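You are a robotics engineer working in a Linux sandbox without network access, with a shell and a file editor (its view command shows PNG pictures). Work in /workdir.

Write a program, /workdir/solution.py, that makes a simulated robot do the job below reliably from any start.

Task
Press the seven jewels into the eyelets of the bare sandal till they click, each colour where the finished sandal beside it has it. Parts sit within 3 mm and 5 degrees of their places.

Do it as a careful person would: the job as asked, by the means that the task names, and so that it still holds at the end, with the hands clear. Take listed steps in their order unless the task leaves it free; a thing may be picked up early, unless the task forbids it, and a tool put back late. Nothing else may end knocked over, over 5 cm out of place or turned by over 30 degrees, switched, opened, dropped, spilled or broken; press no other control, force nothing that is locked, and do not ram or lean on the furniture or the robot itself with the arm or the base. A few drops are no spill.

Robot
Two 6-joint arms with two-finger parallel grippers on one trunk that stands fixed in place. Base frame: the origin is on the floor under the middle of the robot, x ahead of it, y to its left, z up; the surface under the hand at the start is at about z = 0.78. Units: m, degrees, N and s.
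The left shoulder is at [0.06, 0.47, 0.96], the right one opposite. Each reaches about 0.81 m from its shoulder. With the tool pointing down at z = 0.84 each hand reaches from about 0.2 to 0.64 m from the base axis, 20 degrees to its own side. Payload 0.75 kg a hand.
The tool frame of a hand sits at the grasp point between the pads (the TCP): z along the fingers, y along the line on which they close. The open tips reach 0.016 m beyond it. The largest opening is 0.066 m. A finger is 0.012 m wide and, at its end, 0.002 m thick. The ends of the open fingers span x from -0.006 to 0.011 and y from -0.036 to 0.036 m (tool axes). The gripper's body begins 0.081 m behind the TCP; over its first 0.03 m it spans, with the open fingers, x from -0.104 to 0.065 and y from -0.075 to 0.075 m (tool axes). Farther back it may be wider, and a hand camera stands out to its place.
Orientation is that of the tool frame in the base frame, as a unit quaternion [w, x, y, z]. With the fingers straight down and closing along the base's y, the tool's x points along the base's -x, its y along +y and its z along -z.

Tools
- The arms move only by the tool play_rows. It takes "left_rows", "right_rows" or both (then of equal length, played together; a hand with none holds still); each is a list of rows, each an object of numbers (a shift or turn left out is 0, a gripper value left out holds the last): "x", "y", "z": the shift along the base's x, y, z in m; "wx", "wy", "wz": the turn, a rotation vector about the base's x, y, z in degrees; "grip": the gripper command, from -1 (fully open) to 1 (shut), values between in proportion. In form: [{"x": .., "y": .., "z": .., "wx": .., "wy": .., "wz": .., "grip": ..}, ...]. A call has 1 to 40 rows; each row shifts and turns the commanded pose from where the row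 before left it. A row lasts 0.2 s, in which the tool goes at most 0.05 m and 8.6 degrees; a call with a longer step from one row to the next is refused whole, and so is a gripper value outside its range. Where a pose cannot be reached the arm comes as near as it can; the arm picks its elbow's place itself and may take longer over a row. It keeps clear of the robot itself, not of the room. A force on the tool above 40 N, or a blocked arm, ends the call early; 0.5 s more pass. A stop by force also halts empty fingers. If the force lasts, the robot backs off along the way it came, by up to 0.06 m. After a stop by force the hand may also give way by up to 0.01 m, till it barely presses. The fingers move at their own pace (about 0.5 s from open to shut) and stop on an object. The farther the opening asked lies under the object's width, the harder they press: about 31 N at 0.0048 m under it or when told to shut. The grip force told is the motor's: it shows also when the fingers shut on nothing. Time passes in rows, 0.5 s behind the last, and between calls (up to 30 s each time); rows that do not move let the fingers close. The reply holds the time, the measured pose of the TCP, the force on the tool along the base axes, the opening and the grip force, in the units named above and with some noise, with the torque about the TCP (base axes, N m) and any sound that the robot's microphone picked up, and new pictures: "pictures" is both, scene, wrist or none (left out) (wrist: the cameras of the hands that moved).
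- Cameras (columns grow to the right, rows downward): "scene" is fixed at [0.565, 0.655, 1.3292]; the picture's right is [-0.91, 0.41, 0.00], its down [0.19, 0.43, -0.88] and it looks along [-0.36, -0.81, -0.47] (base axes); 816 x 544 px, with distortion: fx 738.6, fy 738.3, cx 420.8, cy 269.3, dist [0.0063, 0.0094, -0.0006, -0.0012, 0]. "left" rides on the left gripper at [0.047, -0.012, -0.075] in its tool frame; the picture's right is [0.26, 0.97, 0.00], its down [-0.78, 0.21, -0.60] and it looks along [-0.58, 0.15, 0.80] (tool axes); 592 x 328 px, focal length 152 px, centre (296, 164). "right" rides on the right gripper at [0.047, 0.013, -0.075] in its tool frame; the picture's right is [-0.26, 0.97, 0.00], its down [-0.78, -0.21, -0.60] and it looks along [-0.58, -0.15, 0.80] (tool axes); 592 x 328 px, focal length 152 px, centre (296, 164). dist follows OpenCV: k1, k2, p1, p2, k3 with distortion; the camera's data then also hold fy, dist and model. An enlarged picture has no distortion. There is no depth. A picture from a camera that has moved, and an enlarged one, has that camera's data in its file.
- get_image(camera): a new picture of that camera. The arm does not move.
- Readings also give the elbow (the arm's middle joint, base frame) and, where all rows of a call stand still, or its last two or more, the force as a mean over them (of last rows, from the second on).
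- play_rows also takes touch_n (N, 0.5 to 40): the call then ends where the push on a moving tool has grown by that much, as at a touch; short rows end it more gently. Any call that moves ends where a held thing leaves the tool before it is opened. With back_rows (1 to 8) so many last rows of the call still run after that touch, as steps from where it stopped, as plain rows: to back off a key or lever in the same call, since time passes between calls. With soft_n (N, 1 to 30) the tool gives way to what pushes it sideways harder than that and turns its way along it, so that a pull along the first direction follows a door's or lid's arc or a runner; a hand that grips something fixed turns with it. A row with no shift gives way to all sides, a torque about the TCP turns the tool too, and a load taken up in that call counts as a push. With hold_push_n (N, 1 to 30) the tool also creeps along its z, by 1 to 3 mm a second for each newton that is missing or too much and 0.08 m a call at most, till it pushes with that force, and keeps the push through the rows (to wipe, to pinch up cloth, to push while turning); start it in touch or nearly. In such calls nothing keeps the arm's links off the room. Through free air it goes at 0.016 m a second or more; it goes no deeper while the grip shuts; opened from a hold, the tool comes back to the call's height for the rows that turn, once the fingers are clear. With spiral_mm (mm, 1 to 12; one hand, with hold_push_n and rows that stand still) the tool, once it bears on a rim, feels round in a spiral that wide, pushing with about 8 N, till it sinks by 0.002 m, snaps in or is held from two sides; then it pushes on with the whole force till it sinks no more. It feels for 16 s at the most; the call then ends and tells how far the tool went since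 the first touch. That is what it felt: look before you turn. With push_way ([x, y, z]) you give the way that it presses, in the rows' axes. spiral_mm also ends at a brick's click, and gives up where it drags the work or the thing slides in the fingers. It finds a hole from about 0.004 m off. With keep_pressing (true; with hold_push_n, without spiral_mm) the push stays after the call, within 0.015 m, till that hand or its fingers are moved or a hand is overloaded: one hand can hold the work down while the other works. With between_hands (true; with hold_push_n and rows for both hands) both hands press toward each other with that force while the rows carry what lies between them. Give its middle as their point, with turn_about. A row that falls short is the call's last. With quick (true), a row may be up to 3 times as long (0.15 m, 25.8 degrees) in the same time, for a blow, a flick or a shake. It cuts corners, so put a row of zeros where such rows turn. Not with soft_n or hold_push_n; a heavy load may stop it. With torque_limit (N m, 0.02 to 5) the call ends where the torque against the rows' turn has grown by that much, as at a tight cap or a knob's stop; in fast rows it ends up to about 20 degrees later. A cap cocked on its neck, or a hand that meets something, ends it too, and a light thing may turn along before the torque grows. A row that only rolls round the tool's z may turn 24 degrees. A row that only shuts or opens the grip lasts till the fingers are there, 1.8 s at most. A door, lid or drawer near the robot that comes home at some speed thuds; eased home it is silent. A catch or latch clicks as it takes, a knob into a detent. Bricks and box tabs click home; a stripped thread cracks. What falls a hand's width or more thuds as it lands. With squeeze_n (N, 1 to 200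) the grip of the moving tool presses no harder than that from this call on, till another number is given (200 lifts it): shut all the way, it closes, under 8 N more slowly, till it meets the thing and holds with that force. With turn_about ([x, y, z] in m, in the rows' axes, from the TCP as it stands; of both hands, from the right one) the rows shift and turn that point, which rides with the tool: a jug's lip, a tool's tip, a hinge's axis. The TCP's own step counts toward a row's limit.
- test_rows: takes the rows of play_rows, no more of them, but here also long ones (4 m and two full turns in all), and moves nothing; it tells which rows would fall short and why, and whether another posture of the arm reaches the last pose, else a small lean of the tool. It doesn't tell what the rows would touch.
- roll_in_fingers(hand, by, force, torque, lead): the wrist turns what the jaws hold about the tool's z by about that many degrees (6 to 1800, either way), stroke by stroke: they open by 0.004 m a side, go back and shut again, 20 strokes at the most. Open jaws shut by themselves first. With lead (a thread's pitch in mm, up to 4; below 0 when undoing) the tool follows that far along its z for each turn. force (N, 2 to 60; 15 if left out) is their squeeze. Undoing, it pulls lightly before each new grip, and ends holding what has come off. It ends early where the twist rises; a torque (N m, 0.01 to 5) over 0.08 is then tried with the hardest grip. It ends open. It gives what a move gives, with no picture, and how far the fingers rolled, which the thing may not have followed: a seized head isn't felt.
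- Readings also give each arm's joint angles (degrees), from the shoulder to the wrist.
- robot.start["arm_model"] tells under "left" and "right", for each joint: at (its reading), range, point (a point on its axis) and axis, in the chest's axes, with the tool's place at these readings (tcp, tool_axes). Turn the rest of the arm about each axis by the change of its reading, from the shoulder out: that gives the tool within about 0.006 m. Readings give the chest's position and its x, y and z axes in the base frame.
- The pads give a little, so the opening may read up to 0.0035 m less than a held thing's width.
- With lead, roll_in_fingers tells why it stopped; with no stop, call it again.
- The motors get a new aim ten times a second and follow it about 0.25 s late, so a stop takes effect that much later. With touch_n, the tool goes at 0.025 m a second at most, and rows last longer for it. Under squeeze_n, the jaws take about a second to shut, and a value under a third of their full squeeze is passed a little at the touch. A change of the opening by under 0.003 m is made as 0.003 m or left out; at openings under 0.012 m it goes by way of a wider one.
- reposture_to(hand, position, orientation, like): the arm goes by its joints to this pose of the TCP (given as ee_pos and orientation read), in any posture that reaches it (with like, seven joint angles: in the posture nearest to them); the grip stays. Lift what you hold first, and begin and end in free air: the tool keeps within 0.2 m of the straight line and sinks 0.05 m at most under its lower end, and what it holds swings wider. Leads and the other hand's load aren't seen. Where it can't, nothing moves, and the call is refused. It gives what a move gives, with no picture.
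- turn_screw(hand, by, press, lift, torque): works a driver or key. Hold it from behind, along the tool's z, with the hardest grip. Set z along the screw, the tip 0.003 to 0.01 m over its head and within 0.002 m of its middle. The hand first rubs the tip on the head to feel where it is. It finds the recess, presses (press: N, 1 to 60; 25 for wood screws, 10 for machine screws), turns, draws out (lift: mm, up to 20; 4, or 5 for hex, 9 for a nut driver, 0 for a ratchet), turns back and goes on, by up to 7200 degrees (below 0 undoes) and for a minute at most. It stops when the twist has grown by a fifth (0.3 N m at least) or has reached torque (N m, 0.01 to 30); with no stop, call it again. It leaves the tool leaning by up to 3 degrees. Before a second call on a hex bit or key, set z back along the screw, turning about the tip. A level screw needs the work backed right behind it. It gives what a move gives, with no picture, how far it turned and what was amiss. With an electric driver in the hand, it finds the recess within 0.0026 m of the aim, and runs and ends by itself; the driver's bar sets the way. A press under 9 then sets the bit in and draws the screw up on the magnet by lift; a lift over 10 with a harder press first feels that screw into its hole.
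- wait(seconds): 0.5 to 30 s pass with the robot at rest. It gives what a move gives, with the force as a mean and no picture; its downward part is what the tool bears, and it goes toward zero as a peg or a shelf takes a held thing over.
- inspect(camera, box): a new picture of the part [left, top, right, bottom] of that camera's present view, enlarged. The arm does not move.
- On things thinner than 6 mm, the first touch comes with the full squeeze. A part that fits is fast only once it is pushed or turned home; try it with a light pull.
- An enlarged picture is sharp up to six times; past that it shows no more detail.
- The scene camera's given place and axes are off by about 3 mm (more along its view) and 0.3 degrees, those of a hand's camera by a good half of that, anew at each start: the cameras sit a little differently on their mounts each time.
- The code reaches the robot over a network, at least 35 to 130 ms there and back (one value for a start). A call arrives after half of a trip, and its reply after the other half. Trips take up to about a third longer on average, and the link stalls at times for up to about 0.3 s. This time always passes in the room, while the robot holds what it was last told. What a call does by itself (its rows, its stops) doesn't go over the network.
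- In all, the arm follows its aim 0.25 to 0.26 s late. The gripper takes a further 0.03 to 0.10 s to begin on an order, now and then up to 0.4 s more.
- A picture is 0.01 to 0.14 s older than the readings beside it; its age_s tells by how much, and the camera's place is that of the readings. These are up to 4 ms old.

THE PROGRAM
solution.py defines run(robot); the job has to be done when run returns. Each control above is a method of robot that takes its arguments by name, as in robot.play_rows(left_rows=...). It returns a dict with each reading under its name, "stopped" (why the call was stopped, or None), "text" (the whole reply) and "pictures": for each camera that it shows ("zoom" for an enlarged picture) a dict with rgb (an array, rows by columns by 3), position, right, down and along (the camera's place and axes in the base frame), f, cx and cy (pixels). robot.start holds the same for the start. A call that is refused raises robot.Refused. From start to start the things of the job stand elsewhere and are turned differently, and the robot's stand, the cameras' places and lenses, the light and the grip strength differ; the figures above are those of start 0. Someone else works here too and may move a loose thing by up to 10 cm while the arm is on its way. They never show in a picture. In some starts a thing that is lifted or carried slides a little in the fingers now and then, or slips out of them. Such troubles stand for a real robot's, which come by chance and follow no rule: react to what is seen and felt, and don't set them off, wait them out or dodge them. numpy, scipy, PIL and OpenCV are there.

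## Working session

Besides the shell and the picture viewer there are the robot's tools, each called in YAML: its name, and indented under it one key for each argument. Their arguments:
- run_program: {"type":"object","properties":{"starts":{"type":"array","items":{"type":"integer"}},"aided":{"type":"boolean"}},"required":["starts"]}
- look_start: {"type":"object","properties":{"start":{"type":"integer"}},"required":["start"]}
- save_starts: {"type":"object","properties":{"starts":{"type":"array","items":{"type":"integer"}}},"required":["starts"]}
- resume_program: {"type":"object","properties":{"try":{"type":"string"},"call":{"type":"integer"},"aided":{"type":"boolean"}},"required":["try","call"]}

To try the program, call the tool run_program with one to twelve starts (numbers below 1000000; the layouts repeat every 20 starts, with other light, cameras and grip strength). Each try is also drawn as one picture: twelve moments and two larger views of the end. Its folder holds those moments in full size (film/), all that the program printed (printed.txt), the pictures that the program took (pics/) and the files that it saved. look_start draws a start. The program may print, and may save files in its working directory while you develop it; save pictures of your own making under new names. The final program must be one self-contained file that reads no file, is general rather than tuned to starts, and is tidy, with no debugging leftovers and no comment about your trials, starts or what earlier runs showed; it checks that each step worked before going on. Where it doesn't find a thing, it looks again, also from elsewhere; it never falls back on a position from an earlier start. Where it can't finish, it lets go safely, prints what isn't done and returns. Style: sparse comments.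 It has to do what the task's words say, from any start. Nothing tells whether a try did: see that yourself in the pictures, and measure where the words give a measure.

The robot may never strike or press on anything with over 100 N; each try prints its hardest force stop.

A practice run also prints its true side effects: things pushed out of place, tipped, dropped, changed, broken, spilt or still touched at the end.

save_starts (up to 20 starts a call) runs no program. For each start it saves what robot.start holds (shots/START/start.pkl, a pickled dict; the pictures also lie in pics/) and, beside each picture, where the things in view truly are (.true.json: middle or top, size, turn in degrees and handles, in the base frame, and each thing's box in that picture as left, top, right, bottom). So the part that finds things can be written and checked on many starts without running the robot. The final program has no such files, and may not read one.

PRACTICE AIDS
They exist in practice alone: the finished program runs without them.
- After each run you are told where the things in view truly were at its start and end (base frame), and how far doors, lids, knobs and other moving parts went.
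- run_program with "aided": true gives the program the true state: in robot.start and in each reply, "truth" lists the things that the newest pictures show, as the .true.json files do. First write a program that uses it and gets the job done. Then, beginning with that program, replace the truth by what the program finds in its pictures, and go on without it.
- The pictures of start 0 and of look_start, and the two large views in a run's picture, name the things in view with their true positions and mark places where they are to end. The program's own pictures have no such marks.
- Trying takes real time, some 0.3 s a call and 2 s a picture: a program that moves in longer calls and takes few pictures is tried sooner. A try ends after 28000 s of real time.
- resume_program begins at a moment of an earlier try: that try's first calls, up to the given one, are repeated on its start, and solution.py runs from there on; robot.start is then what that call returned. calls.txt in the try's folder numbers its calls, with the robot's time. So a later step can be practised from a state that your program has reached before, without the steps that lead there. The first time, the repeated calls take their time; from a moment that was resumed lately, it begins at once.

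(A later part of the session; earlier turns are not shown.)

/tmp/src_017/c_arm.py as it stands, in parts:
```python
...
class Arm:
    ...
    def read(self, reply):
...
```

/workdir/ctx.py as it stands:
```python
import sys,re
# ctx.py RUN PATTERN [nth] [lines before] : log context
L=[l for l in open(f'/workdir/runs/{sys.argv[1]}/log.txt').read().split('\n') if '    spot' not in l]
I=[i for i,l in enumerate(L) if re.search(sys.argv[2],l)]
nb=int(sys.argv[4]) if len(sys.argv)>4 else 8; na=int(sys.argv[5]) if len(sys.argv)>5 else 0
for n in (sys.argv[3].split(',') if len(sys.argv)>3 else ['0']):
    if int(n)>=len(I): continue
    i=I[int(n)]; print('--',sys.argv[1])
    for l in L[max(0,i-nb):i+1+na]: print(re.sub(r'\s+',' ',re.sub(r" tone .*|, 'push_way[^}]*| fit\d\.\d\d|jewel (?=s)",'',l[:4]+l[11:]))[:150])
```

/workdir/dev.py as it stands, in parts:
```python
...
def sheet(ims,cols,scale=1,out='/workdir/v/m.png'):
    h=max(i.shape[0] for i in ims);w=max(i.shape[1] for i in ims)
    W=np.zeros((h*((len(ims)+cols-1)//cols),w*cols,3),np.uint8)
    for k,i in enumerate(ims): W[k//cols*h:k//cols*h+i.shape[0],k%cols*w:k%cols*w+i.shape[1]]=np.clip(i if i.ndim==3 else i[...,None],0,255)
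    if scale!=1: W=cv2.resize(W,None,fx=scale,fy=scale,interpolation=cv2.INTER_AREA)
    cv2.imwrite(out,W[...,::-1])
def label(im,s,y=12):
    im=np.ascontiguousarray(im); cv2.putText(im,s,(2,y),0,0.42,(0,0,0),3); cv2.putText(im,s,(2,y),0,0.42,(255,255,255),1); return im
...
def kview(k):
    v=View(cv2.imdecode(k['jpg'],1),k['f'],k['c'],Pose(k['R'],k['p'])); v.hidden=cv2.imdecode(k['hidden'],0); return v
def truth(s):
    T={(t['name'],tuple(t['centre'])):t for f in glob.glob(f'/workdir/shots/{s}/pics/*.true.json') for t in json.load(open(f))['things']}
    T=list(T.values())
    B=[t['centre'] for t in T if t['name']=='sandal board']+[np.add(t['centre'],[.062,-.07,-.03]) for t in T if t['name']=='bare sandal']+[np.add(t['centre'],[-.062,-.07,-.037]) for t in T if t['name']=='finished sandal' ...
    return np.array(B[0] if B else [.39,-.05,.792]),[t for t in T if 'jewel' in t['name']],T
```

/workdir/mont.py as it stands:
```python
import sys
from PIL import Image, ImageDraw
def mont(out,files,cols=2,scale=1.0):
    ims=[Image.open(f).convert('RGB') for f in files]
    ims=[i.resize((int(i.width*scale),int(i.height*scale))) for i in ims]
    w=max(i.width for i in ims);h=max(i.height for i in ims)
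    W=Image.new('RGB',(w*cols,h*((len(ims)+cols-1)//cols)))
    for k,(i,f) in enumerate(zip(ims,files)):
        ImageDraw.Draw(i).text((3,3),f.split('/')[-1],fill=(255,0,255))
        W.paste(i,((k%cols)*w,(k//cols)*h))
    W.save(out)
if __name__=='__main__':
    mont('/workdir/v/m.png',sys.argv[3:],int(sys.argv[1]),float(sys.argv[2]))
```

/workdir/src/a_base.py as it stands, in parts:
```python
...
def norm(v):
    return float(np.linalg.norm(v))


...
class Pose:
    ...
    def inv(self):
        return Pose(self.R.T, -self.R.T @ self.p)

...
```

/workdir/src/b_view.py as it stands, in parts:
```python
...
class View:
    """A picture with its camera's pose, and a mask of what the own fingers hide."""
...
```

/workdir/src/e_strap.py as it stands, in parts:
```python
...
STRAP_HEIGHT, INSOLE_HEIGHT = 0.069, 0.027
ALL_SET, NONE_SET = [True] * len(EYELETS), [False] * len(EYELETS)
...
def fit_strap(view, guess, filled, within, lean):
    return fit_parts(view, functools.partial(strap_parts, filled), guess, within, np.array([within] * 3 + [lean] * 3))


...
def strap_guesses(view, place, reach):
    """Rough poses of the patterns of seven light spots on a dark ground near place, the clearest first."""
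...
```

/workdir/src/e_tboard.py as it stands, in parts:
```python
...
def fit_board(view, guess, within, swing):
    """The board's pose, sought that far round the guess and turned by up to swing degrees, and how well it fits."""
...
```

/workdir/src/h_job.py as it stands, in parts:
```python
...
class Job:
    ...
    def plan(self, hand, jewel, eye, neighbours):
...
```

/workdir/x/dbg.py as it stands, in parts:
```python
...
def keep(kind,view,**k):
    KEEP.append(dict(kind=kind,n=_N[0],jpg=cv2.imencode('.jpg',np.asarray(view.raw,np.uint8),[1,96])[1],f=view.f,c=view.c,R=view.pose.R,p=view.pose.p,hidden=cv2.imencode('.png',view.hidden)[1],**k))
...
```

View /workdir/v/m.png

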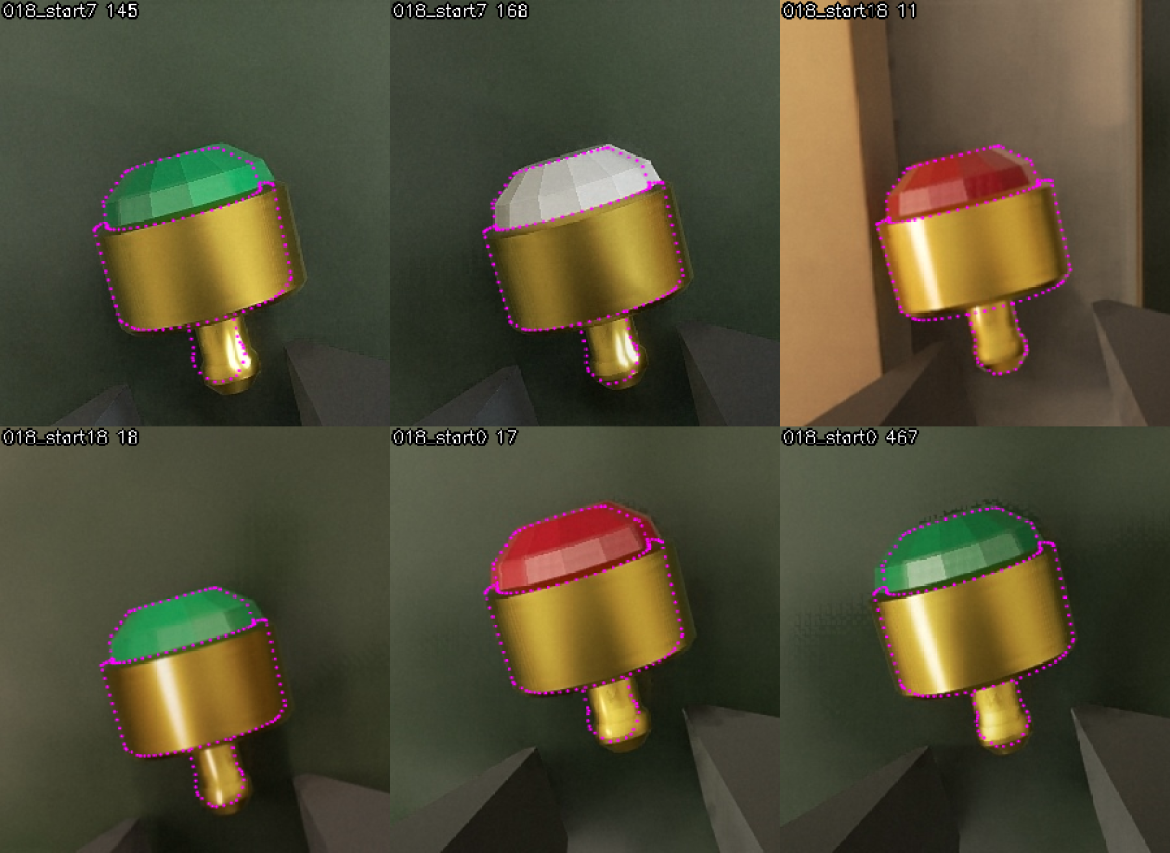

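```bash
cd /workdir && cat > fv.py <<'E'
exec(open('/workdir/dev.py').read())
import re
# fv.py RUN STEP MSG [per run] [skip] [back]: the last jewel picture(s) before such failures
run,step,msg=sys.argv[1:4]; per=int(sys.argv[4]) if len(sys.argv)>4 else 1; skip=int(sys.argv[5]) if len(sys.argv)>5 else 0; back=[int(b) for b in sys.argv[6].split(',')] if len(sys.argv)>6 else [1]
ims=[]
for d in sorted(glob.glob(f'/workdir/runs/{run}*'),key=lambda d:int(d.split('start')[1])):
    cur='';ns=[];got=[]
    for l in open(d+'/log.txt'):
        m=re.match(r'\s*\d+\s+[\d.]+ ([A-Z_]{3,})',l)
        if m and m[1] not in('FAILED','BACK_OFF','SEEK_STRAP'): cur=m[1]
        if ' take ' in l: w=l.split(); cur=cur.split()[0]+' '+w[3][0]+':'+w[4]+' '+w[5]
        m=re.search(r' n(\d+) (jewel|strap|no jewel)',l)
        if m: ns.append(int(m[1]))
        if 'FAILED' in l and re.search(step,cur) and msg in l: got.append([ns[-b] for b in back])
    for g in got[skip:skip+per]:
        for n in g:
            im=cv2.imread(d+'/n%03d.jpg'%n)[:,96:496,::-1]; ims.append(label(im,'start'+d.split('start')[1]+' n%d'%n,320))
ims=ims[:15]; sheet(ims,min(5,len(ims)) if len(back)!=2 else 4,0.66); print(len(ims))
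E
python3 fv.py 018 'HAND_OVER' 'not where' 1 0 2,1; python3 ctx.py 018_start8 "not where" 0 12;  python3 ctx.py 018_start17 "not where" 0 8; python3 ctx.py 018_start11 "not where" -19 8
```

```text
14
-- 018_start8
 162 n67 s0.90 at [ 360.8 -135.3 801.4] tilt 93 local [20.2 -0.2 8.3] [ 1. 0. -0.04]
 162 misfit 0.29
 163 gap 3.4
 165 n68 s0.88 at [ 361.1 -135.4 801.2] tilt 93 local [18.5 0.6 9.5] [ 1. -0. -0.03]
 165 gap 1.8
 166 right grip 1 {'squeeze_n': 6} w 4.1 F [ 0.84 1.37 -1.04] [ 363.1 -118.4 813.3]
 167 right grip 1 {'squeeze_n': 200} w 3.3 F [ 1.56 2.2 -0.19] [ 363.8 -118.4 813.5]
 169 HAND_OVER
 170 n69 s0.81 at [ 362.6 -135. 826.8] tilt 92 local [18.1 -0.2 9.6] [ 1. 0.01 -0.06]
 173 n70 s0.85 at [380.3 -38.9 900.7] tilt 45 local [18.3 -0.2 9.1] [ 1. -0.01 -0.06]
 176 n71 s0.44 at [363.8 -37.1 890.1] tilt 46 local [37.2 1.8 97.7] [ 0.08 0.02 -1. ]
 177 n72 s0.13 at [363.9 -39.4 887.7] tilt 49 local [ 37.1 1.8 101. ] [ 0.08 0.08 -0.99]
 177 FAILED the jewel is not where it was
-- 018_start17
 343 gap 1.3
 344 right grip 1 {'squeeze_n': 6} w 4.2 F [11.13 6.1 -0.58] [ 428.1 -223.2 810.3]
 345 right grip 1 {'squeeze_n': 200} w 4.2 F [10.57 5.46 0.03] [ 428.1 -223.2 810.4]
 347 HAND_OVER
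 348 n132 s0.88 at [ 430.9 -223.5 815.9] tilt 177 local [ 9.6 -0.1 20.7] [0.3 0.03 0.95]
 352 n133 s0.84 at [427.3 28.6 953.4] tilt 82 local [10.3 0.1 19. ] [0.3 0.02 0.95]
 355 n134 s0.50 at [437.7 40.5 959.2] tilt 85 local [ 10.2 -10.6 82. ] [ 0.26 0.06 -0.96]
 356 n135 s0.32 at [438.2 39.7 959.1] tilt 85 local [ 9.7 -10.6 82.9] [ 0.32 0.05 -0.95]
 356 FAILED the jewel is not where it was
-- 018_start11
1051 gap 1.6
1052 right grip 1 {'squeeze_n': 6} w 4.4 F [10.01 9.56 -0.13] [ 439.5 -156. 795.2]
1053 right grip 1 {'squeeze_n': 200} w 3.7 F [ 9.51 8.85 -0.05] [ 440.2 -157.1 795.3]
1055 HAND_OVER
1056 n417 s0.84 at [ 436.1 -177. 810. ] tilt 93 local [16.2 -0.6 12.6] [ 0.98 -0.05 0.2 ]
1059 n418 s0.88 at [421.8 27.8 897. ] tilt 54 local [16.2 -0.5 12.3] [ 0.98 -0.03 0.21]
1062 n419 s0.50 at [430.1 26.1 911.8] tilt 53 local [ 9.7 -20. 86.7] [ 0.16 -0.02 -0.99]
1063 n420 s0.37 at [430.1 26.2 912.5] tilt 62 local [ 9.8 -20.5 86.2] [ 0.18 0.15 -0.97]
1063 FAILED the jewel is not where it was
```

View /workdir/v/m.png

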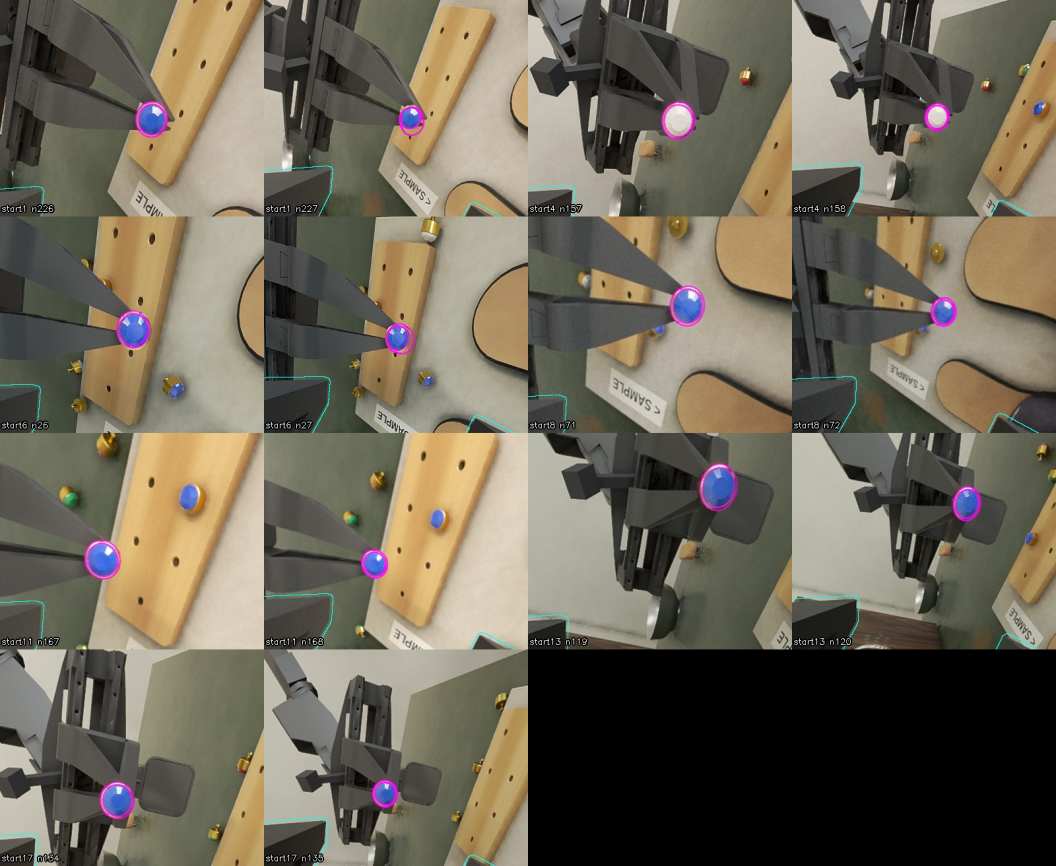

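```bash
cd /workdir && python3 fv.py 018 '^PICK$' 'not where' 3 0 2 && cp v/m.png v/m1.png && python3 fv.py 018 '^PICK .' 'otherwise' 2 0 2,1 && python3 - <<'E'
import cv2,numpy as np
a,b=cv2.imread('/workdir/v/m1.png'),cv2.imread('/workdir/v/m.png')
print(a.shape,b.shape)
E
```

```text
15
15
(649, 1320, 3) (866, 1056, 3)
```

View /workdir/v/m1.png

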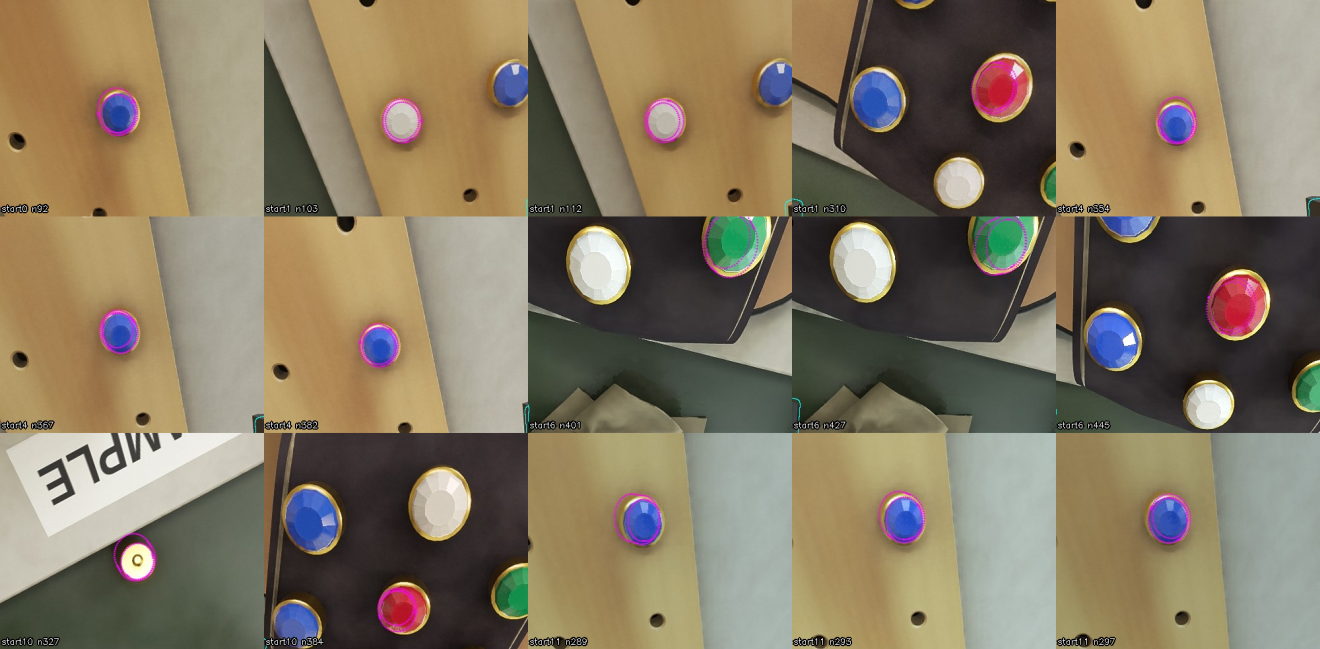

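View /workdir/v/m.png

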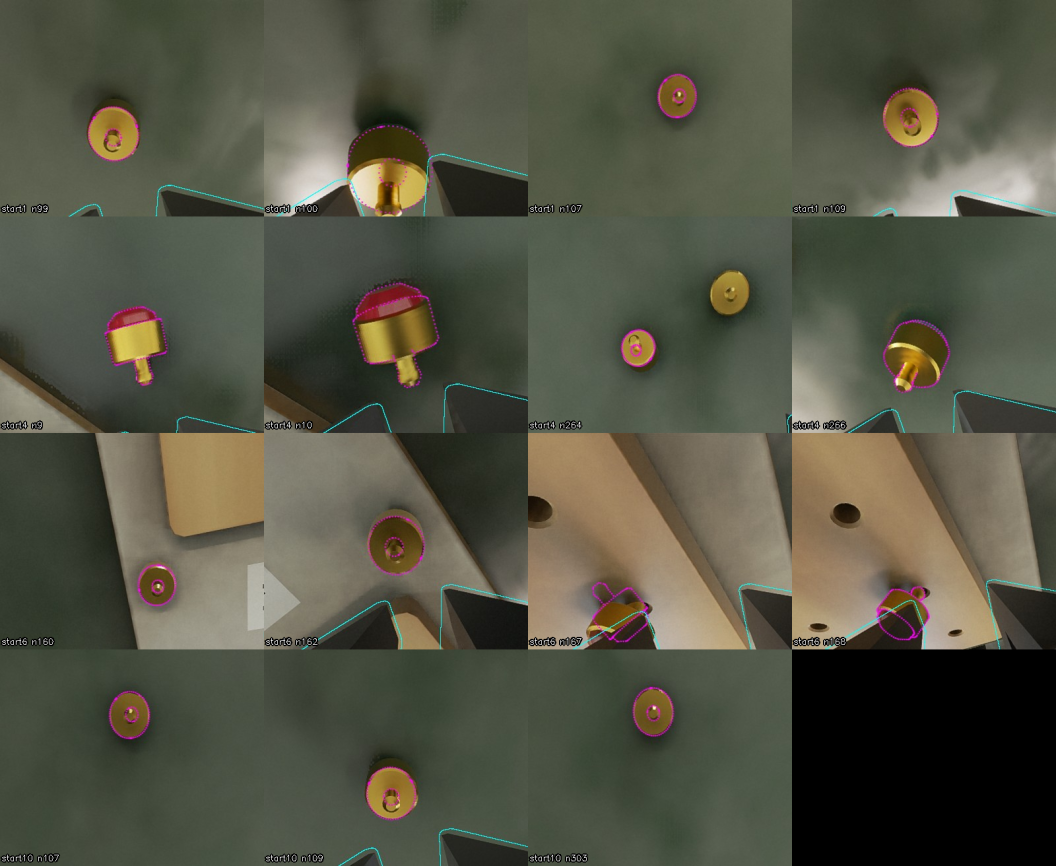

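```bash
cd /workdir && cat > ly.py <<'E'
import sys,glob,re,numpy as np
for d in sorted(glob.glob(f'/workdir/runs/{sys.argv[1]}_*'),key=lambda d:int(d.split('start')[1])):
    L=open(d+'/log.txt').read().split('\n'); out=[]
    num=lambda s:np.array(re.findall(r'-?\d+\.?\d*',s),float)
    for i,l in enumerate(L):
        if ' LAY ' in l:
            blk=L[i:i+8]
            sp=[num(b.split('spot')[1]) for b in blk if ' spot [' in b and '    spot' not in b]; jt=[b.split('jeweltilt')[1] for b in blk if 'jeweltilt' in b]; pz=[num(b.split('F')[1]) for b in blk if 'hold_push' in b]
            if not(sp and jt and pz): out.append('?'); continue
            res=None
            for j in range(i+5,min(i+60,len(L))):
                if '    spot' in L[j]:
                    v=num(L[j].split('spot')[1])
                    if v[3]>.42 and np.hypot(*(v[:2]-sp[0][:2]))<45 and (res is None or np.hypot(*(v[:2]-sp[0][:2]))<res[0]): res=(np.hypot(*(v[:2]-sp[0][:2])),v[4])
                if 'PICK' in L[j]: break
            out.append('%s z%.0f F%.0f>%s'%(jt[0].strip(),pz[0][5],pz[0][2],'%.0f@%.0f'%res[::-1] if res else '-'))
    print(d.split('start')[1],' | '.join(out))
E
python3 ly.py 018; python3 ctx.py 018_start1 " LAY " 0 8 6
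```

```text
0 90 z801 F4>87@10 | 90 z806 F4>83@9 | 90 z801 F4>88@9 | 90 z807 F4>87@10 | 90 z801 F4>93@5 | 90 z806 F4>85@12 | 75 z798 F5>87@5 | 90 z802 F4>83@11 | 90 z807 F4>85@15 | 90 z798 F5>92@9 | 90 z806 F4>86@10 | 90 z801 F4>91@6 | 90 z801 F4>92@11 | 90 z803 F4>91@4 | 90 z802 F4>92@11 | 90 z797 F5>88@7 | 90 z801 F4>91@9 | 90 z804 F4>93@4 | 90 z802 F4>118@11 | 90 z803 F4>91@8 | 85 z800 F4>87@7 | 90 z808 F4>-
1 80 z808 F4>146@41 | 80 z806 F4>148@42 | 105 z810 F4>121@16 | 80 z807 F4>- | 105 z808 F4>78@14 | 80 z808 F4>-
2 75 z797 F4>89@1 | 90 z803 F4>92@13 | 90 z800 F4>91@7 | 90 z798 F4>85@2 | 90 z804 F4>90@10 | 90 z798 F4>91@3 | 90 z800 F4>91@8 | 90 z802 F4>120@10 | 90 z798 F4>-
4 90 z806 F4>90@26 | 90 z799 F4>92@14 | 90 z809 F4>87@18 | 90 z801 F4>91@13 | 90 z809 F4>87@18 | 90 z800 F4>162@19 | 90 z801 F4>137@21 | 80 z800 F4>89@31
6 
7 90 z805 F4>86@16 | 90 z800 F4>90@17 | 90 z809 F4>90@17 | 90 z806 F4>86@17 | 90 z801 F4>90@16
8 90 z811 F5>-
10 75 z810 F3>153@13 | 90 z806 F4>81@15 | 90 z809 F4>89@17 | 90 z809 F4>52@22 | 90 z805 F4>89@11 | 90 z813 F4>91@18 | 90 z810 F4>90@13 | 90 z812 F4>92@20 | 90 z810 F4>90@15 | 90 z812 F4>138@32
11 90 z799 F4>89@9 | 90 z806 F4>78@5 | 90 z800 F5>91@7 | 90 z801 F4>157@19 | 90 z805 F4>90@12 | 90 z800 F4>81@2 | 90 z805 F4>148@22 | 90 z801 F4>84@16 | 70 z795 F4>81@12 | 90 z804 F4>-
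13 90 z809 F4>89@21 | 90 z810 F4>85@19 | 90 z809 F4>143@15 | 85 z810 F3>80@42 | 90 z809 F4>91@21 | 90 z806 F4>116@25 | 90 z814 F4>127@17 | 90 z807 F4>37@14 | 90 z813 F4>158@21
17 90 z807 F4>84@17 | 90 z799 F4>158@12 | ?
18 90 z804 F4>84@10 | 75 z801 F4>119@17 | 90 z801 F4>84@9 | 90 z803 F4>168@8
-- 018_start1
 151 plan cost 120 tight 0 walls [(28, 8)]
 152 take right cup -48 open 24 tilt 37 want [ 5.4 0. 14.3] q [ 26. 32. 101. 37. 68. -133.]
 155 n58 s0.82 at [ 346.4 -191.7 807. ] tilt 2 local [ 6.1 -1.1 59.2] [-0.61 -0.03 -0.79]
 157 n59 s0.79 at [ 347.4 -190.4 808.4] tilt 2 local [ 6.7 -2.4 27.1] [-0.75 0. -0.67]
 159 n60 s0.75 at [ 348. -190.6 808.7] tilt 2 local [ 5.2 -0.8 15.4] [-0.74 -0.01 -0.67]
 159 misfit 0.57
 160 right grip 1 {'squeeze_n': 6} w 15.4 F [-0.53 -0.57 6.18] [ 353. -194.7 823.3]
 161 right grip 1 {'squeeze_n': 200} w 14.6 F [-2.79 -1.5 6.37] [ 353. -194.7 823.3]
 163 LAY right
 164 n61 s0.91 at [ 346.6 -193.8 833.2] tilt 2 local [ 6.3 -0.1 14. ] [-0.74 -0. -0.68]
 164 spot [ 372.4 -353.8 788. ]
 164 laying cost 54 tooltilt 33 jeweltilt 80
 168 right grip None {'hold_push_n': 3} w 14.6 F [ 2.04 -0.8 3.82] [ 364.8 -364.4 807.8]
 171 FETCH
 175 n62 board s0.93 [386.4 -16. 784.5] [-2.12 0.22 0.81]
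```

```bash
cd /workdir && grep -n "heard\|SET_JEWEL\|eyelet\|REVIEW\|filled\|offset h0\|PRESS\|PULL\|stopped" runs/018_start6/log.txt | sed 's/, .push_way[^}]*//; s/  */ /g' | cut -c1-130 | head -60; grep -h "stopped" runs/018_start*/log.txt | grep '!!' | sed 's/.*stopped//' | cut -c1-120 | sort | uniq -c | sort -rn | head -8
```

```text
118: 129 171.7 SET_JEWEL
120: 130 171.7 eyelet [6, 5] [1.43 0.83 0.83 0.8 0.81 0.16 0.09]
142: 146 187.6 offset h0 [ 0.2 -1.7 4.7] F [-2. 4.5 4.3] held [ 3.4 0.3 13.8]
143: 146 187.6 FAILED the pin missed the eyelet
145: 147 189.7 SET_JEWEL
147: 148 189.7 eyelet [5, 6] [1.28 0.7 0.69 0.74 0.77 0.03 0.07]
157: 156 197.3 offset h0 [ 0. 0.1 -0.3] F [ 2.3 -0.7 4. ] held [ 3.3 0.3 14. ]
158: 157 200.6 !! play_rows {'heard': 'snap'}
205: 211 278.6 SET_JEWEL
207: 212 278.6 eyelet [6, 5] [1.66 1.07 1.07 0.98 0.98 0.39 0.32]
229: 228 294.2 offset h0 [-0.2 -1.7 4.5] F [-1.8 2.7 6. ] held [ 3.5 0.2 13.9]
230: 229 297.5 !! play_rows {'heard': 'snap'}
276: 281 370.3 SET_JEWEL
278: 282 370.3 eyelet [2, 1] [0.77 0.07 0.06 0.5 0.59 0.62 0.69]
300: 298 387.6 offset h0 [ 0.5 -1.7 4.7] F [0.1 1.1 9.3] held [ 4.8 0.1 14.8]
301: 298 387.6 FAILED the pin missed the eyelet
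303: 299 389.8 SET_JEWEL
305: 300 389.8 eyelet [2, 1] [0.72 0. 0. 0.53 0.62 0.68 0.75]
323: 313 402.8 SET_JEWEL
325: 314 402.8 eyelet [2, 1] [0.72 0. 0. 0.54 0.63 0.68 0.75]
344: 328 415.5 offset h0 [ 0.2 -0.7 1. ] F [-0.2 -0.1 6.1] held [ 4.9 0.1 14.3]
345: 329 418.8 !! play_rows {'heard': 'snap'}
390: 382 503.0 SET_JEWEL
392: 383 503.0 eyelet [4, 3] [1.6 0.89 0.89 0.38 0.29 0.78 0.79]
408: 395 517.2 offset h0 [-0.4 -0.4 0.7] F [-1. 1.4 2.9] held [ 3.5 0.1 13.1]
409: 396 520.5 !! play_rows {'heard': 'snap'}
489: 472 648.6 SET_JEWEL
491: 473 648.6 eyelet [4, 3] [1.65 0.94 0.94 0.44 0.35 0.8 0.81]
511: 488 664.5 offset h0 [ 0.7 -1.5 4.9] F [-0.4 0.3 12.1] held [ 6.2 0. 12. ]
512: 488 664.5 FAILED the pin missed the eyelet
514: 489 666.6 SET_JEWEL
516: 490 666.6 eyelet [3, 4] [1.2 0.5 0.5 0.04 0.13 0.68 0.73]
536: 505 679.5 offset h0 [ 1.4 -0.7 3.8] F [0.2 0.7 8.2] held [ 5.7 0.4 13.7]
537: 506 682.8 !! play_rows {'heard': 'snap'}
583: 560 765.2 SET_JEWEL
585: 561 765.2 eyelet [2, 1] [0.77 0.06 0.06 0.51 0.59 0.62 0.69]
606: 577 780.5 offset h0 [0.4 0. 1.3] F [ 2.1 -1.7 4.3] held [ 4.5 0.2 14.5]
607: 578 783.8 !! play_rows {'heard': 'snap'}
671: 630 853.5 !! play_rows {'heard': 'pop, pop, pop, pop, pop, pop'}
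676: 632 855.5 !! play_rows {'heard': 'thud, thud, thud, thud'}
821: 730 1002.6 !! play_rows {'stopped': 'stopped in row 4 (left hand): the force on the tool passed its limit at 40 N (the readin
822: 730 1002.6 FAILED the left arm was stopped (stopped in row 4 (left hand): the force on the tool passed its limit at 40 N (the
878: 759 1054.9 !! play_rows {'stopped': 'stopped in row 5 (left hand): the force on the tool passed its limit at 46 N (the readin
879: 759 1054.9 FAILED the left arm was stopped (stopped in row 5 (left hand): the force on the tool passed its limit at 46 N (the
      2  in row 6 (right hand): the force on the tool passed its limit at 40 N (the readings are from after the stop); the comma
      2  in row 5 (right hand): the force on the tool passed its limit at 40 N (the readings are from after the stop); the comma
      1  in row 8 (right hand): the force on the tool passed its limit at 40 N (the readings are from after the stop); the comma
      1  in row 6 (right hand): the force on the tool passed its limit at 45 N (the readings are from after the stop); the comma
      1  in row 6 (right hand): the force on the tool passed its limit at 41 N (the readings are from after the stop); the comma
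      1  in row 5 (right hand): the force on the tool passed its limit at 45 N (the readings are from after the stop); the comma
      1  in row 5 (right hand): the force on the tool passed its limit at 42 N (the readings are from after the stop); the comma
      1  in row 5 (right hand): the force on the tool passed its limit at 41 N (the readings are from after the stop); the comma
```

```bash
cd /workdir && python3 ctx.py 018_start10 "arm was stopped" 0,2 7; python3 ctx.py 018_start13 "arm was stopped" 0 7;  python3 ctx.py 018_start0 "arm was stopped" 0 7; python3 ctx.py 018_start4 "arm was stopped" 1 7
```

```text
-- 018_start10
 35 n13 s0.84 at [ 359.4 -239.5 773.8] tilt 89 local [ 27.8 4.5 137.2] [-0.65 0.76 -0.03]
 36 n14 board s0.75 [411.9 47. 783.4] [-1.45 0.21 5.43]
 36 plan cost 16 tight 0 walls []
 37 take right pin 102 open 15 tilt 13 want [17.7 0. 12.4] q [ 35. 18. 129. 10. 20. 157.]
 40 n15 s0.70 at [ 355.9 -228.2 778.7] tilt 88 local [ 31.5 -11.3 48.1] [0.98 0.06 0.18]
 42 n16 s0.65 at [ 357.4 -227.8 779.7] tilt 88 local [21.4 1.1 27.2] [ 0.98 -0.05 0.21]
 43 !! play_rows {'stopped': 'stopped in row 5 (right hand): the force on the tool passed its limit at 42 N (the readings are from after the stop); th
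 43 FAILED the right arm was stopped (stopped in row 5 (right hand): the force on the tool passed its limit at 42 N (the readings are from after the s
-- 018_start10
 671 n242 s0.81 at [ 419.4 -344.1 775.4] tilt 89 local [ 37.5 0.3 134.2] [-0.77 0.64 -0.02]
 672 n243 board s0.07 [497.5 78. 784.9] [0.89 2.96 7.17]
 672 plan cost 63 tight 0 walls []
 673 take right pin 102 open 15 tilt 13 want [17.7 0. 12.3] q [ 15. 18. 127. 14. 23. 142.]
 676 n244 s0.69 at [ 417.9 -330.4 778.2] tilt 87 local [ 31.8 -11.2 50.2] [0.98 0.06 0.18]
 678 n245 s0.69 at [ 419. -330.6 777.9] tilt 90 local [18.9 -0.7 29.3] [ 0.96 -0.05 0.27]
 679 !! play_rows {'stopped': 'stopped in row 5 (right hand): the force on the tool passed its limit at 41 N (the readings are from after the stop); t
 679 FAILED the right arm was stopped (stopped in row 5 (right hand): the force on the tool passed its limit at 41 N (the readings are from after the 
-- 018_start13
 21 n8 s0.81 at [ 312.9 -238.2 782.2] tilt 91 local [ 19.2 -5.4 127.6] [-1. 0.06 0.03]
 22 n9 board s0.97 [386.7 7.9 806.9] [ 3.51 0.92 -0.9 ]
 22 plan cost 9 tight 0 walls [(17, 18), (11, 8)]
 23 take right pin 102 open 15 tilt 11 want [17.7 0. 12.3] q [ 49. 15. 131. -17. 27. -120.]
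 26 n10 s0.75 at [ 314.8 -244.2 778.1] tilt 90 local [25.9 5.4 55.5] [ 0.98 -0. 0.18]
 28 n11 s0.71 at [ 315.6 -245.2 780.4] tilt 90 local [22.7 0.5 26.3] [0.98 0.01 0.21]
 29 !! play_rows {'stopped': 'stopped in row 6 (right hand): the force on the tool passed its limit at 41 N (the readings are from after the stop); th
 29 FAILED the right arm was stopped (stopped in row 6 (right hand): the force on the tool passed its limit at 41 N (the readings are from after the s
-- 018_start0
 378 n141 board s0.38 [437.3 106.1 800.4] [ 1.53 -0.75 -0.07]
 378 plan cost 77 tight 0 walls []
 379 take right cup -84 open 24 tilt 2 want [ 3.5 0. 11. ] q [36. 39. 86. -0. 57. -4.]
 382 n142 s0.71 at [ 444.4 -194.5 765.8] tilt 82 local [ 2.4 -1.9 59.1] [-0.98 0.01 -0.18]
 384 n143 s0.52 at [ 450.6 -190.8 760.4] tilt 80 local [-1.5 -1.3 36.2] [-0.99 0.09 -0.14]
 385 n144 s0.57 at [ 449.9 -191.2 761.8] tilt 81 local [-0.7 -1.1 34.8] [-0.99 0.09 -0.13]
 386 !! play_rows {'stopped': 'stopped in row 5 (right hand): the force on the tool passed its limit at 45 N (the readings are from after the stop); t
 386 FAILED the right arm was stopped (stopped in row 5 (right hand): the force on the tool passed its limit at 45 N (the readings are from after the 
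-- 018_start4
 349 n129 s0.86 at [ 394.8 -229.4 773. ] tilt 85 local [ 16. -13.2 137.7] [-0.9 0.43 -0.08]
 350 n130 board s0.27 [390.8 108.8 798.7] [ 0.69 -1.07 0.06]
 350 plan cost 74 tight 0 walls []
 351 take right pin 102 open 15 tilt 17 want [17.4 0. 13.2] q [ 38. 21. 124. -11. 18. -158.]
 354 n131 s0.67 at [ 396.6 -226.8 777.5] tilt 85 local [26.6 -1.9 48.5] [0.98 0.02 0.21]
 356 n132 s0.71 at [ 394.6 -229.2 781.7] tilt 88 local [19.8 1.3 24.5] [0.96 0.01 0.26]
 357 !! play_rows {'stopped': 'stopped in row 5 (right hand): the force on the tool passed its limit at 40 N (the readings are from after the stop); t
 357 FAILED the right arm was stopped (stopped in row 5 (right hand): the force on the tool passed its limit at 40 N (the readings are from after the 
```

```bash
cd /workdir && python3 ctx.py 018_start6 "pop, pop" 0 16 6; sed -n '626,634p' runs/018_start6/calls.txt | cut -c1-200; ls runs/018_start6/film; cd runs/018_start6; python3 ../../mont.py 3 0.6 $(grep -A14 -B14 'pop, pop' log.txt | grep -o ' n[0-9]*' | sed 's/ n\(.*\)/n\1.jpg/' | tail -6)
```

```text
-- 018_start6
 612 n246 s0.84 at [370. -15.8 801.2] tilt 88 local [20.7 -1. 18.2] [ 1. 0.02 -0.04]
 612 misfit 4.21
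 612 FAILED something is in the fingers' way
 612 BACK_OFF
 613 FETCH
 617 n247 board s0.99 [436. 42.7 794.2] [ 0.97 3.62 -3.79]
 617 n248 survey [ 406.7 -148.3 795. ]
 617 PICK right
 620 n249 s0.82 at [364.1 -17.8 796.2] tilt 87 local [ 17.8 -11.1 108.1] [ 0.96 0.27 -0.1 ]
 621 n250 board s0.94 [440.1 33.3 786.8] [-0.24 4.23 -4.86]
 621 plan cost 71 tight 3 walls [(18, 11)]
 622 take right pin 88 open 15 tilt 1 want [19.8 0. 9. ] q [54. 51. 59. 1. 71. 68.]
 625 n251 s0.85 at [368.3 -15.7 800.7] tilt 88 local [23. 3. 45.1] [ 1. 0.01 -0.02]
 627 n252 s0.89 at [369.5 -15.9 801.3] tilt 88 local [20.7 0.8 23.2] [ 1. 0. -0.04]
 629 n253 s0.88 at [370.3 -15.7 801.4] tilt 88 local [20.1 1.4 15.9] [ 1. 0. -0.04]
 629 misfit 3.22
 630 !! play_rows {'heard': 'pop, pop, pop, pop, pop, pop'}
 631 n254 s0.89 at [370.2 -15.6 801.2] tilt 88 local [20.1 -0.8 15.3] [ 1. 0.01 -0.04]
 631 misfit 2.89
 631 FAILED something is in the fingers' way
 631 BACK_OFF
 632 !! play_rows {'heard': 'thud, thud, thud, thud'}
 632 !! far off right [ 1.6 0.4 13.5] F [ 0.9 0.3 -7. ]
626 849.9 s play_rows
627 849.9 s inspect
628 851.8 s play_rows
629 851.8 s inspect
630 853.5 s play_rows
631 853.5 s inspect
632 855.5 s play_rows
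633 856.9 s play_rows
634 858.7 s play_rows
00_0s.png
01_50s.png
02_101s.png
03_164s.png
04_263s.png
05_405s.png
06_562s.png
07_738s.png
08_912s.png
09_1126s.png
10_1390s.png
11_1679s.png
```

View /workdir/v/m.png

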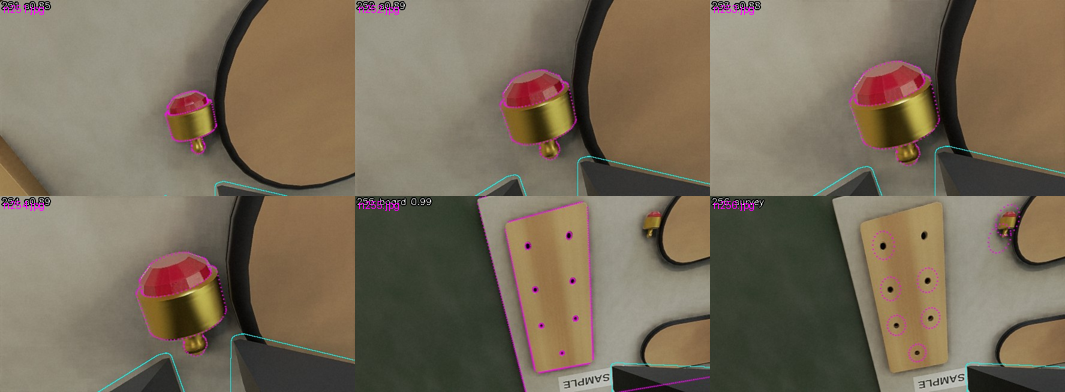

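```bash
cd /workdir
cat > of.py <<'E'
import sys,glob,re,numpy as np
for d in sorted(glob.glob(f'/workdir/runs/{sys.argv[1]}_*'),key=lambda d:int(d.split('start')[1])):
    out=[];cur=[]
    for l in open(d+'/log.txt'):
        if 'SET_JEWEL' in l or 'PRESS_W' in l: cur=[]; out.append(cur)
        m=re.search(r'offset h(\d+) \[(.*?)\]',l)
        if m: v=np.array(m[2].split(),float); cur.append('%.1f,%.1f'%tuple(v[:2])+('/%.0f'%v[2] if int(m[1])<9 else ''))
        if "'snap'" in l: cur.append('S')
        if 'hold_push' in l and ' left ' in l: cur.append('p')
    print(d.split('start')[1],' | '.join(' '.join(c[-int(sys.argv[2]):]) for c in out if c))
E
python3 of.py 018 5 | cut -c1-330
python3 - <<'E'
exec(open('/workdir/dev.py').read())
ims=[]
for run,s in (('018_start7',7),('018_start11',11)):
    K=[k for k in pickle.load(open(f'/workdir/runs/{run}/keep.pkl','rb')) if k['kind'] in('survey','wide')]
    v=kview(K[0]); B=truth(s)[0]
    g=[g for g in strap_guesses(v,K[0]['place'],.2) if norm((g.p-B-[-.062,.12,0])[:2])<.03][0]; g=Pose(np.eye(3),g.p)
    st,f=fit_strap(v,g,NONE_SET,.012,.07); print(f,st.p)
    v2=View(v.raw,v.f,v.c,st.inv()*v.pose)
    rgb,h=v2.plan(INSOLE_HEIGHT-STRAP_HEIGHT,(-.07,-.2),.0005,(280,600)); rgb[::40,::2]=255; rgb[::2,20::40]=255; ims.append(rgb)
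    v=kview([k for k in K if k['kind']=='survey'][0]); b,f=fit_board(v,Pose(p=B),.1,10); print(f)
    v2=View(v.raw,v.f,v.c,(b*Pose(p=(-.062,.12,.058))).inv()*v.pose)
    rgb,h=v2.plan(INSOLE_HEIGHT-STRAP_HEIGHT,(-.07,-.2),.0005,(280,600)); rgb[::40,::2]=255; rgb[::2,20::40]=255; ims.append(rgb)
sheet(ims,4)
E
```

```text
0 -2.4,-0.4 -0.2,3.1 0.5,0.0/2 S p | 1.1,0.6 0.1,0.2 -0.3,-0.5/2 S p | -0.8,0.3 0.1,-0.5 0.3,-0.6/1 S p | -0.2,-1.4 -1.4,0.7 0.4,0.2/1 S p
1 -1.5,-1.5 -0.5,-0.0 1.1,-0.3/2 S p | -1.9,0.5 -0.6,0.0 0.3,-0.3/2 S p | 0.8,0.3 0.4,0.6 0.4,-0.6/1 S p | -0.5,-1.3 -1.1,1.0 0.6,0.1/-0 S p | 0.8,1.1 -0.2,0.4 -0.9,-0.4/2 S p | 0.7,1.3 0.2,0.1 0.1,0.4/1 S p | -1.1,-0.3 -0.3,-1.0 1.2,-0.3/3 S p
2 1.4,0.7 0.6,-0.5 1.3,0.1/-0 S p | 1.3,1.2 -0.2,-0.4 0.2,-0.3/1 p p | 1.4,2.7 0.1,-0.0/4 S p | -1.1,1.0 0.1,-0.9 -0.1,0.1/0 S p | -0.2,-1.9 -0.5,-0.7 0.2,0.3/1 S p | -1.3,-0.5 -0.2,-0.6 0.1,0.3/1 p p | 1.1,3.4 -0.4,1.1/3 S p
4 0.4,0.3 -0.1,-0.3 0.8,0.1/1 S p | -0.5,0.5 0.2,0.3 1.1,-0.6/1 S p | 2.0,0.5 0.6,-1.2 0.2,0.3/0 S p | -1.4,-1.0 0.3,0.3 1.1,0.1/0 S p | -1.5,0.1 -0.2,-0.0 0.2,0.0/1 S p | -0.8,1.5 0.1,0.7 -0.0,-0.4/0 S p | -1.3,1.9 0.3,-2.3 0.6,0.4/0 S p
6 -1.3,0.9 -0.1,1.1 1.7,-0.6 -0.1,-2.5 0.2,-1.7/5 | -2.4,-1.7 -0.6,-0.3 0.0,0.1/-0 S p | 1.3,1.4 0.3,1.3 -0.2,-1.7/4 S p | -0.4,3.1 -0.7,1.8 1.1,-2.5 -0.5,-1.3 0.5,-1.7/5 | -2.1,-1.8 -1.1,-0.3 -0.8,0.1 -0.5,-0.3 | 0.2,1.1 -0.1,0.4 0.2,-0.7/1 S p | 1.8,1.4 0.1,0.6 -0.4,-0.4/1 S p | 0.0,-1.6 -3.5,1.8 -0.8,0.6 -0.1,-0.4 0.7,-1.5/5 
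7 -1.8,0.1 -0.7,0.1 -0.0,0.0/1 S p | -1.8,-0.5 -0.3,0.4 0.2,0.2/1 S p | 1.5,0.3 -1.3,0.3 0.8,-0.6/1 S p | 1.5,1.2 -1.7,-1.0 0.7,-0.8/1 S p | -1.7,0.4 -0.6,-0.2 0.5,-0.1/0 S p | 0.0,-1.2 -0.1,-0.3 0.4,0.2/-1 S p | -1.2,0.4 0.7,-0.4 -0.4,0.1/0 S p
8 -1.6,2.9 0.3,2.5 1.0,-0.4/1 S p
10 0.5,1.8 1.2,-1.8 0.3,0.0/0 S p | -0.6,0.3 -0.2,0.4 0.4,0.1/1 S p | -0.5,1.6 -0.1,-0.6 0.1,0.5/2 S p | -1.6,0.4 -0.2,-0.5 0.1,0.3/1 S p | -1.1,1.2 -0.4,0.6 0.6,-0.1/1 S p | -1.5,0.2 1.0,0.4 0.1,-0.4/0 S p | 0.0,1.5 -0.1,0.1 -0.2,-0.0/1 S p
11 0.1,-1.1 -3.1,1.1 -1.7,0.1 3.3,-0.9 3.8,-1.2/6 | -1.0,-2.2 -0.2,0.4 -0.0,-0.0/1 S p | -1.9,2.9 -0.8,2.5 2.5,-1.5 2.4,-2.0 0.1,-1.7/5 | -1.3,-2.9 -0.5,-0.0 0.5,-0.4/0 S p | -0.1,-1.3 0.1,-0.8 -0.0,0.2/1 S p | -1.4,-0.3 -1.0,0.1 1.6,0.1/-2 S p | -0.1,-1.9 -0.1,-0.4 0.2,-0.1/2 S p | -0.3,-1.6 -0.4,-0.6 0.0,-0.2/1 S p
13 -0.7,1.5 0.4,-0.9 1.0,0.0/1 S p | -2.2,1.1 -0.3,0.4 0.6,-0.5/1 S p | -1.3,-0.2 0.4,-0.7 0.9,0.8/0 S p | -2.5,1.6 -0.3,0.1 0.2,0.3/1 S p | -0.6,0.9 0.4,0.4 0.3,-0.5/1 S p | 0.0,1.3 -0.3,-0.2 0.4,0.4/2 S p | -0.6,1.0 -0.3,0.7 0.7,-0.2/2 S p
17 -0.3,-0.9 0.1,-0.5 0.8,0.1/0 S p | 0.3,0.1 1.1,-0.2/1 p S p | -2.5,1.0 1.0,0.1 0.4,-0.6/1 S p
18 1.0,-0.1 -0.8,0.2 0.9,-0.1/0 S p | 1.6,0.3 1.0,0.7 1.4,-0.2/-1 S p | 2.0,-1.3 0.0,0.6 0.2,-0.6/1 S p | -0.9,0.5 -0.6,0.1 0.4,0.3/1 S p | 1.1,1.6 0.6,0.1 1.1,-0.1/1 S p | -0.3,0.2 -0.0,-0.5 0.7,-0.1/0 S p | -1.4,-0.7 -0.7,-0.3 0.8,0.3/1 S p
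0.9545860692976719 [0.32 0.27 0.85]
0.9810061850571969
0.9867363633841504 [0.37 0.26 0.85]
0.9654817875225057
```

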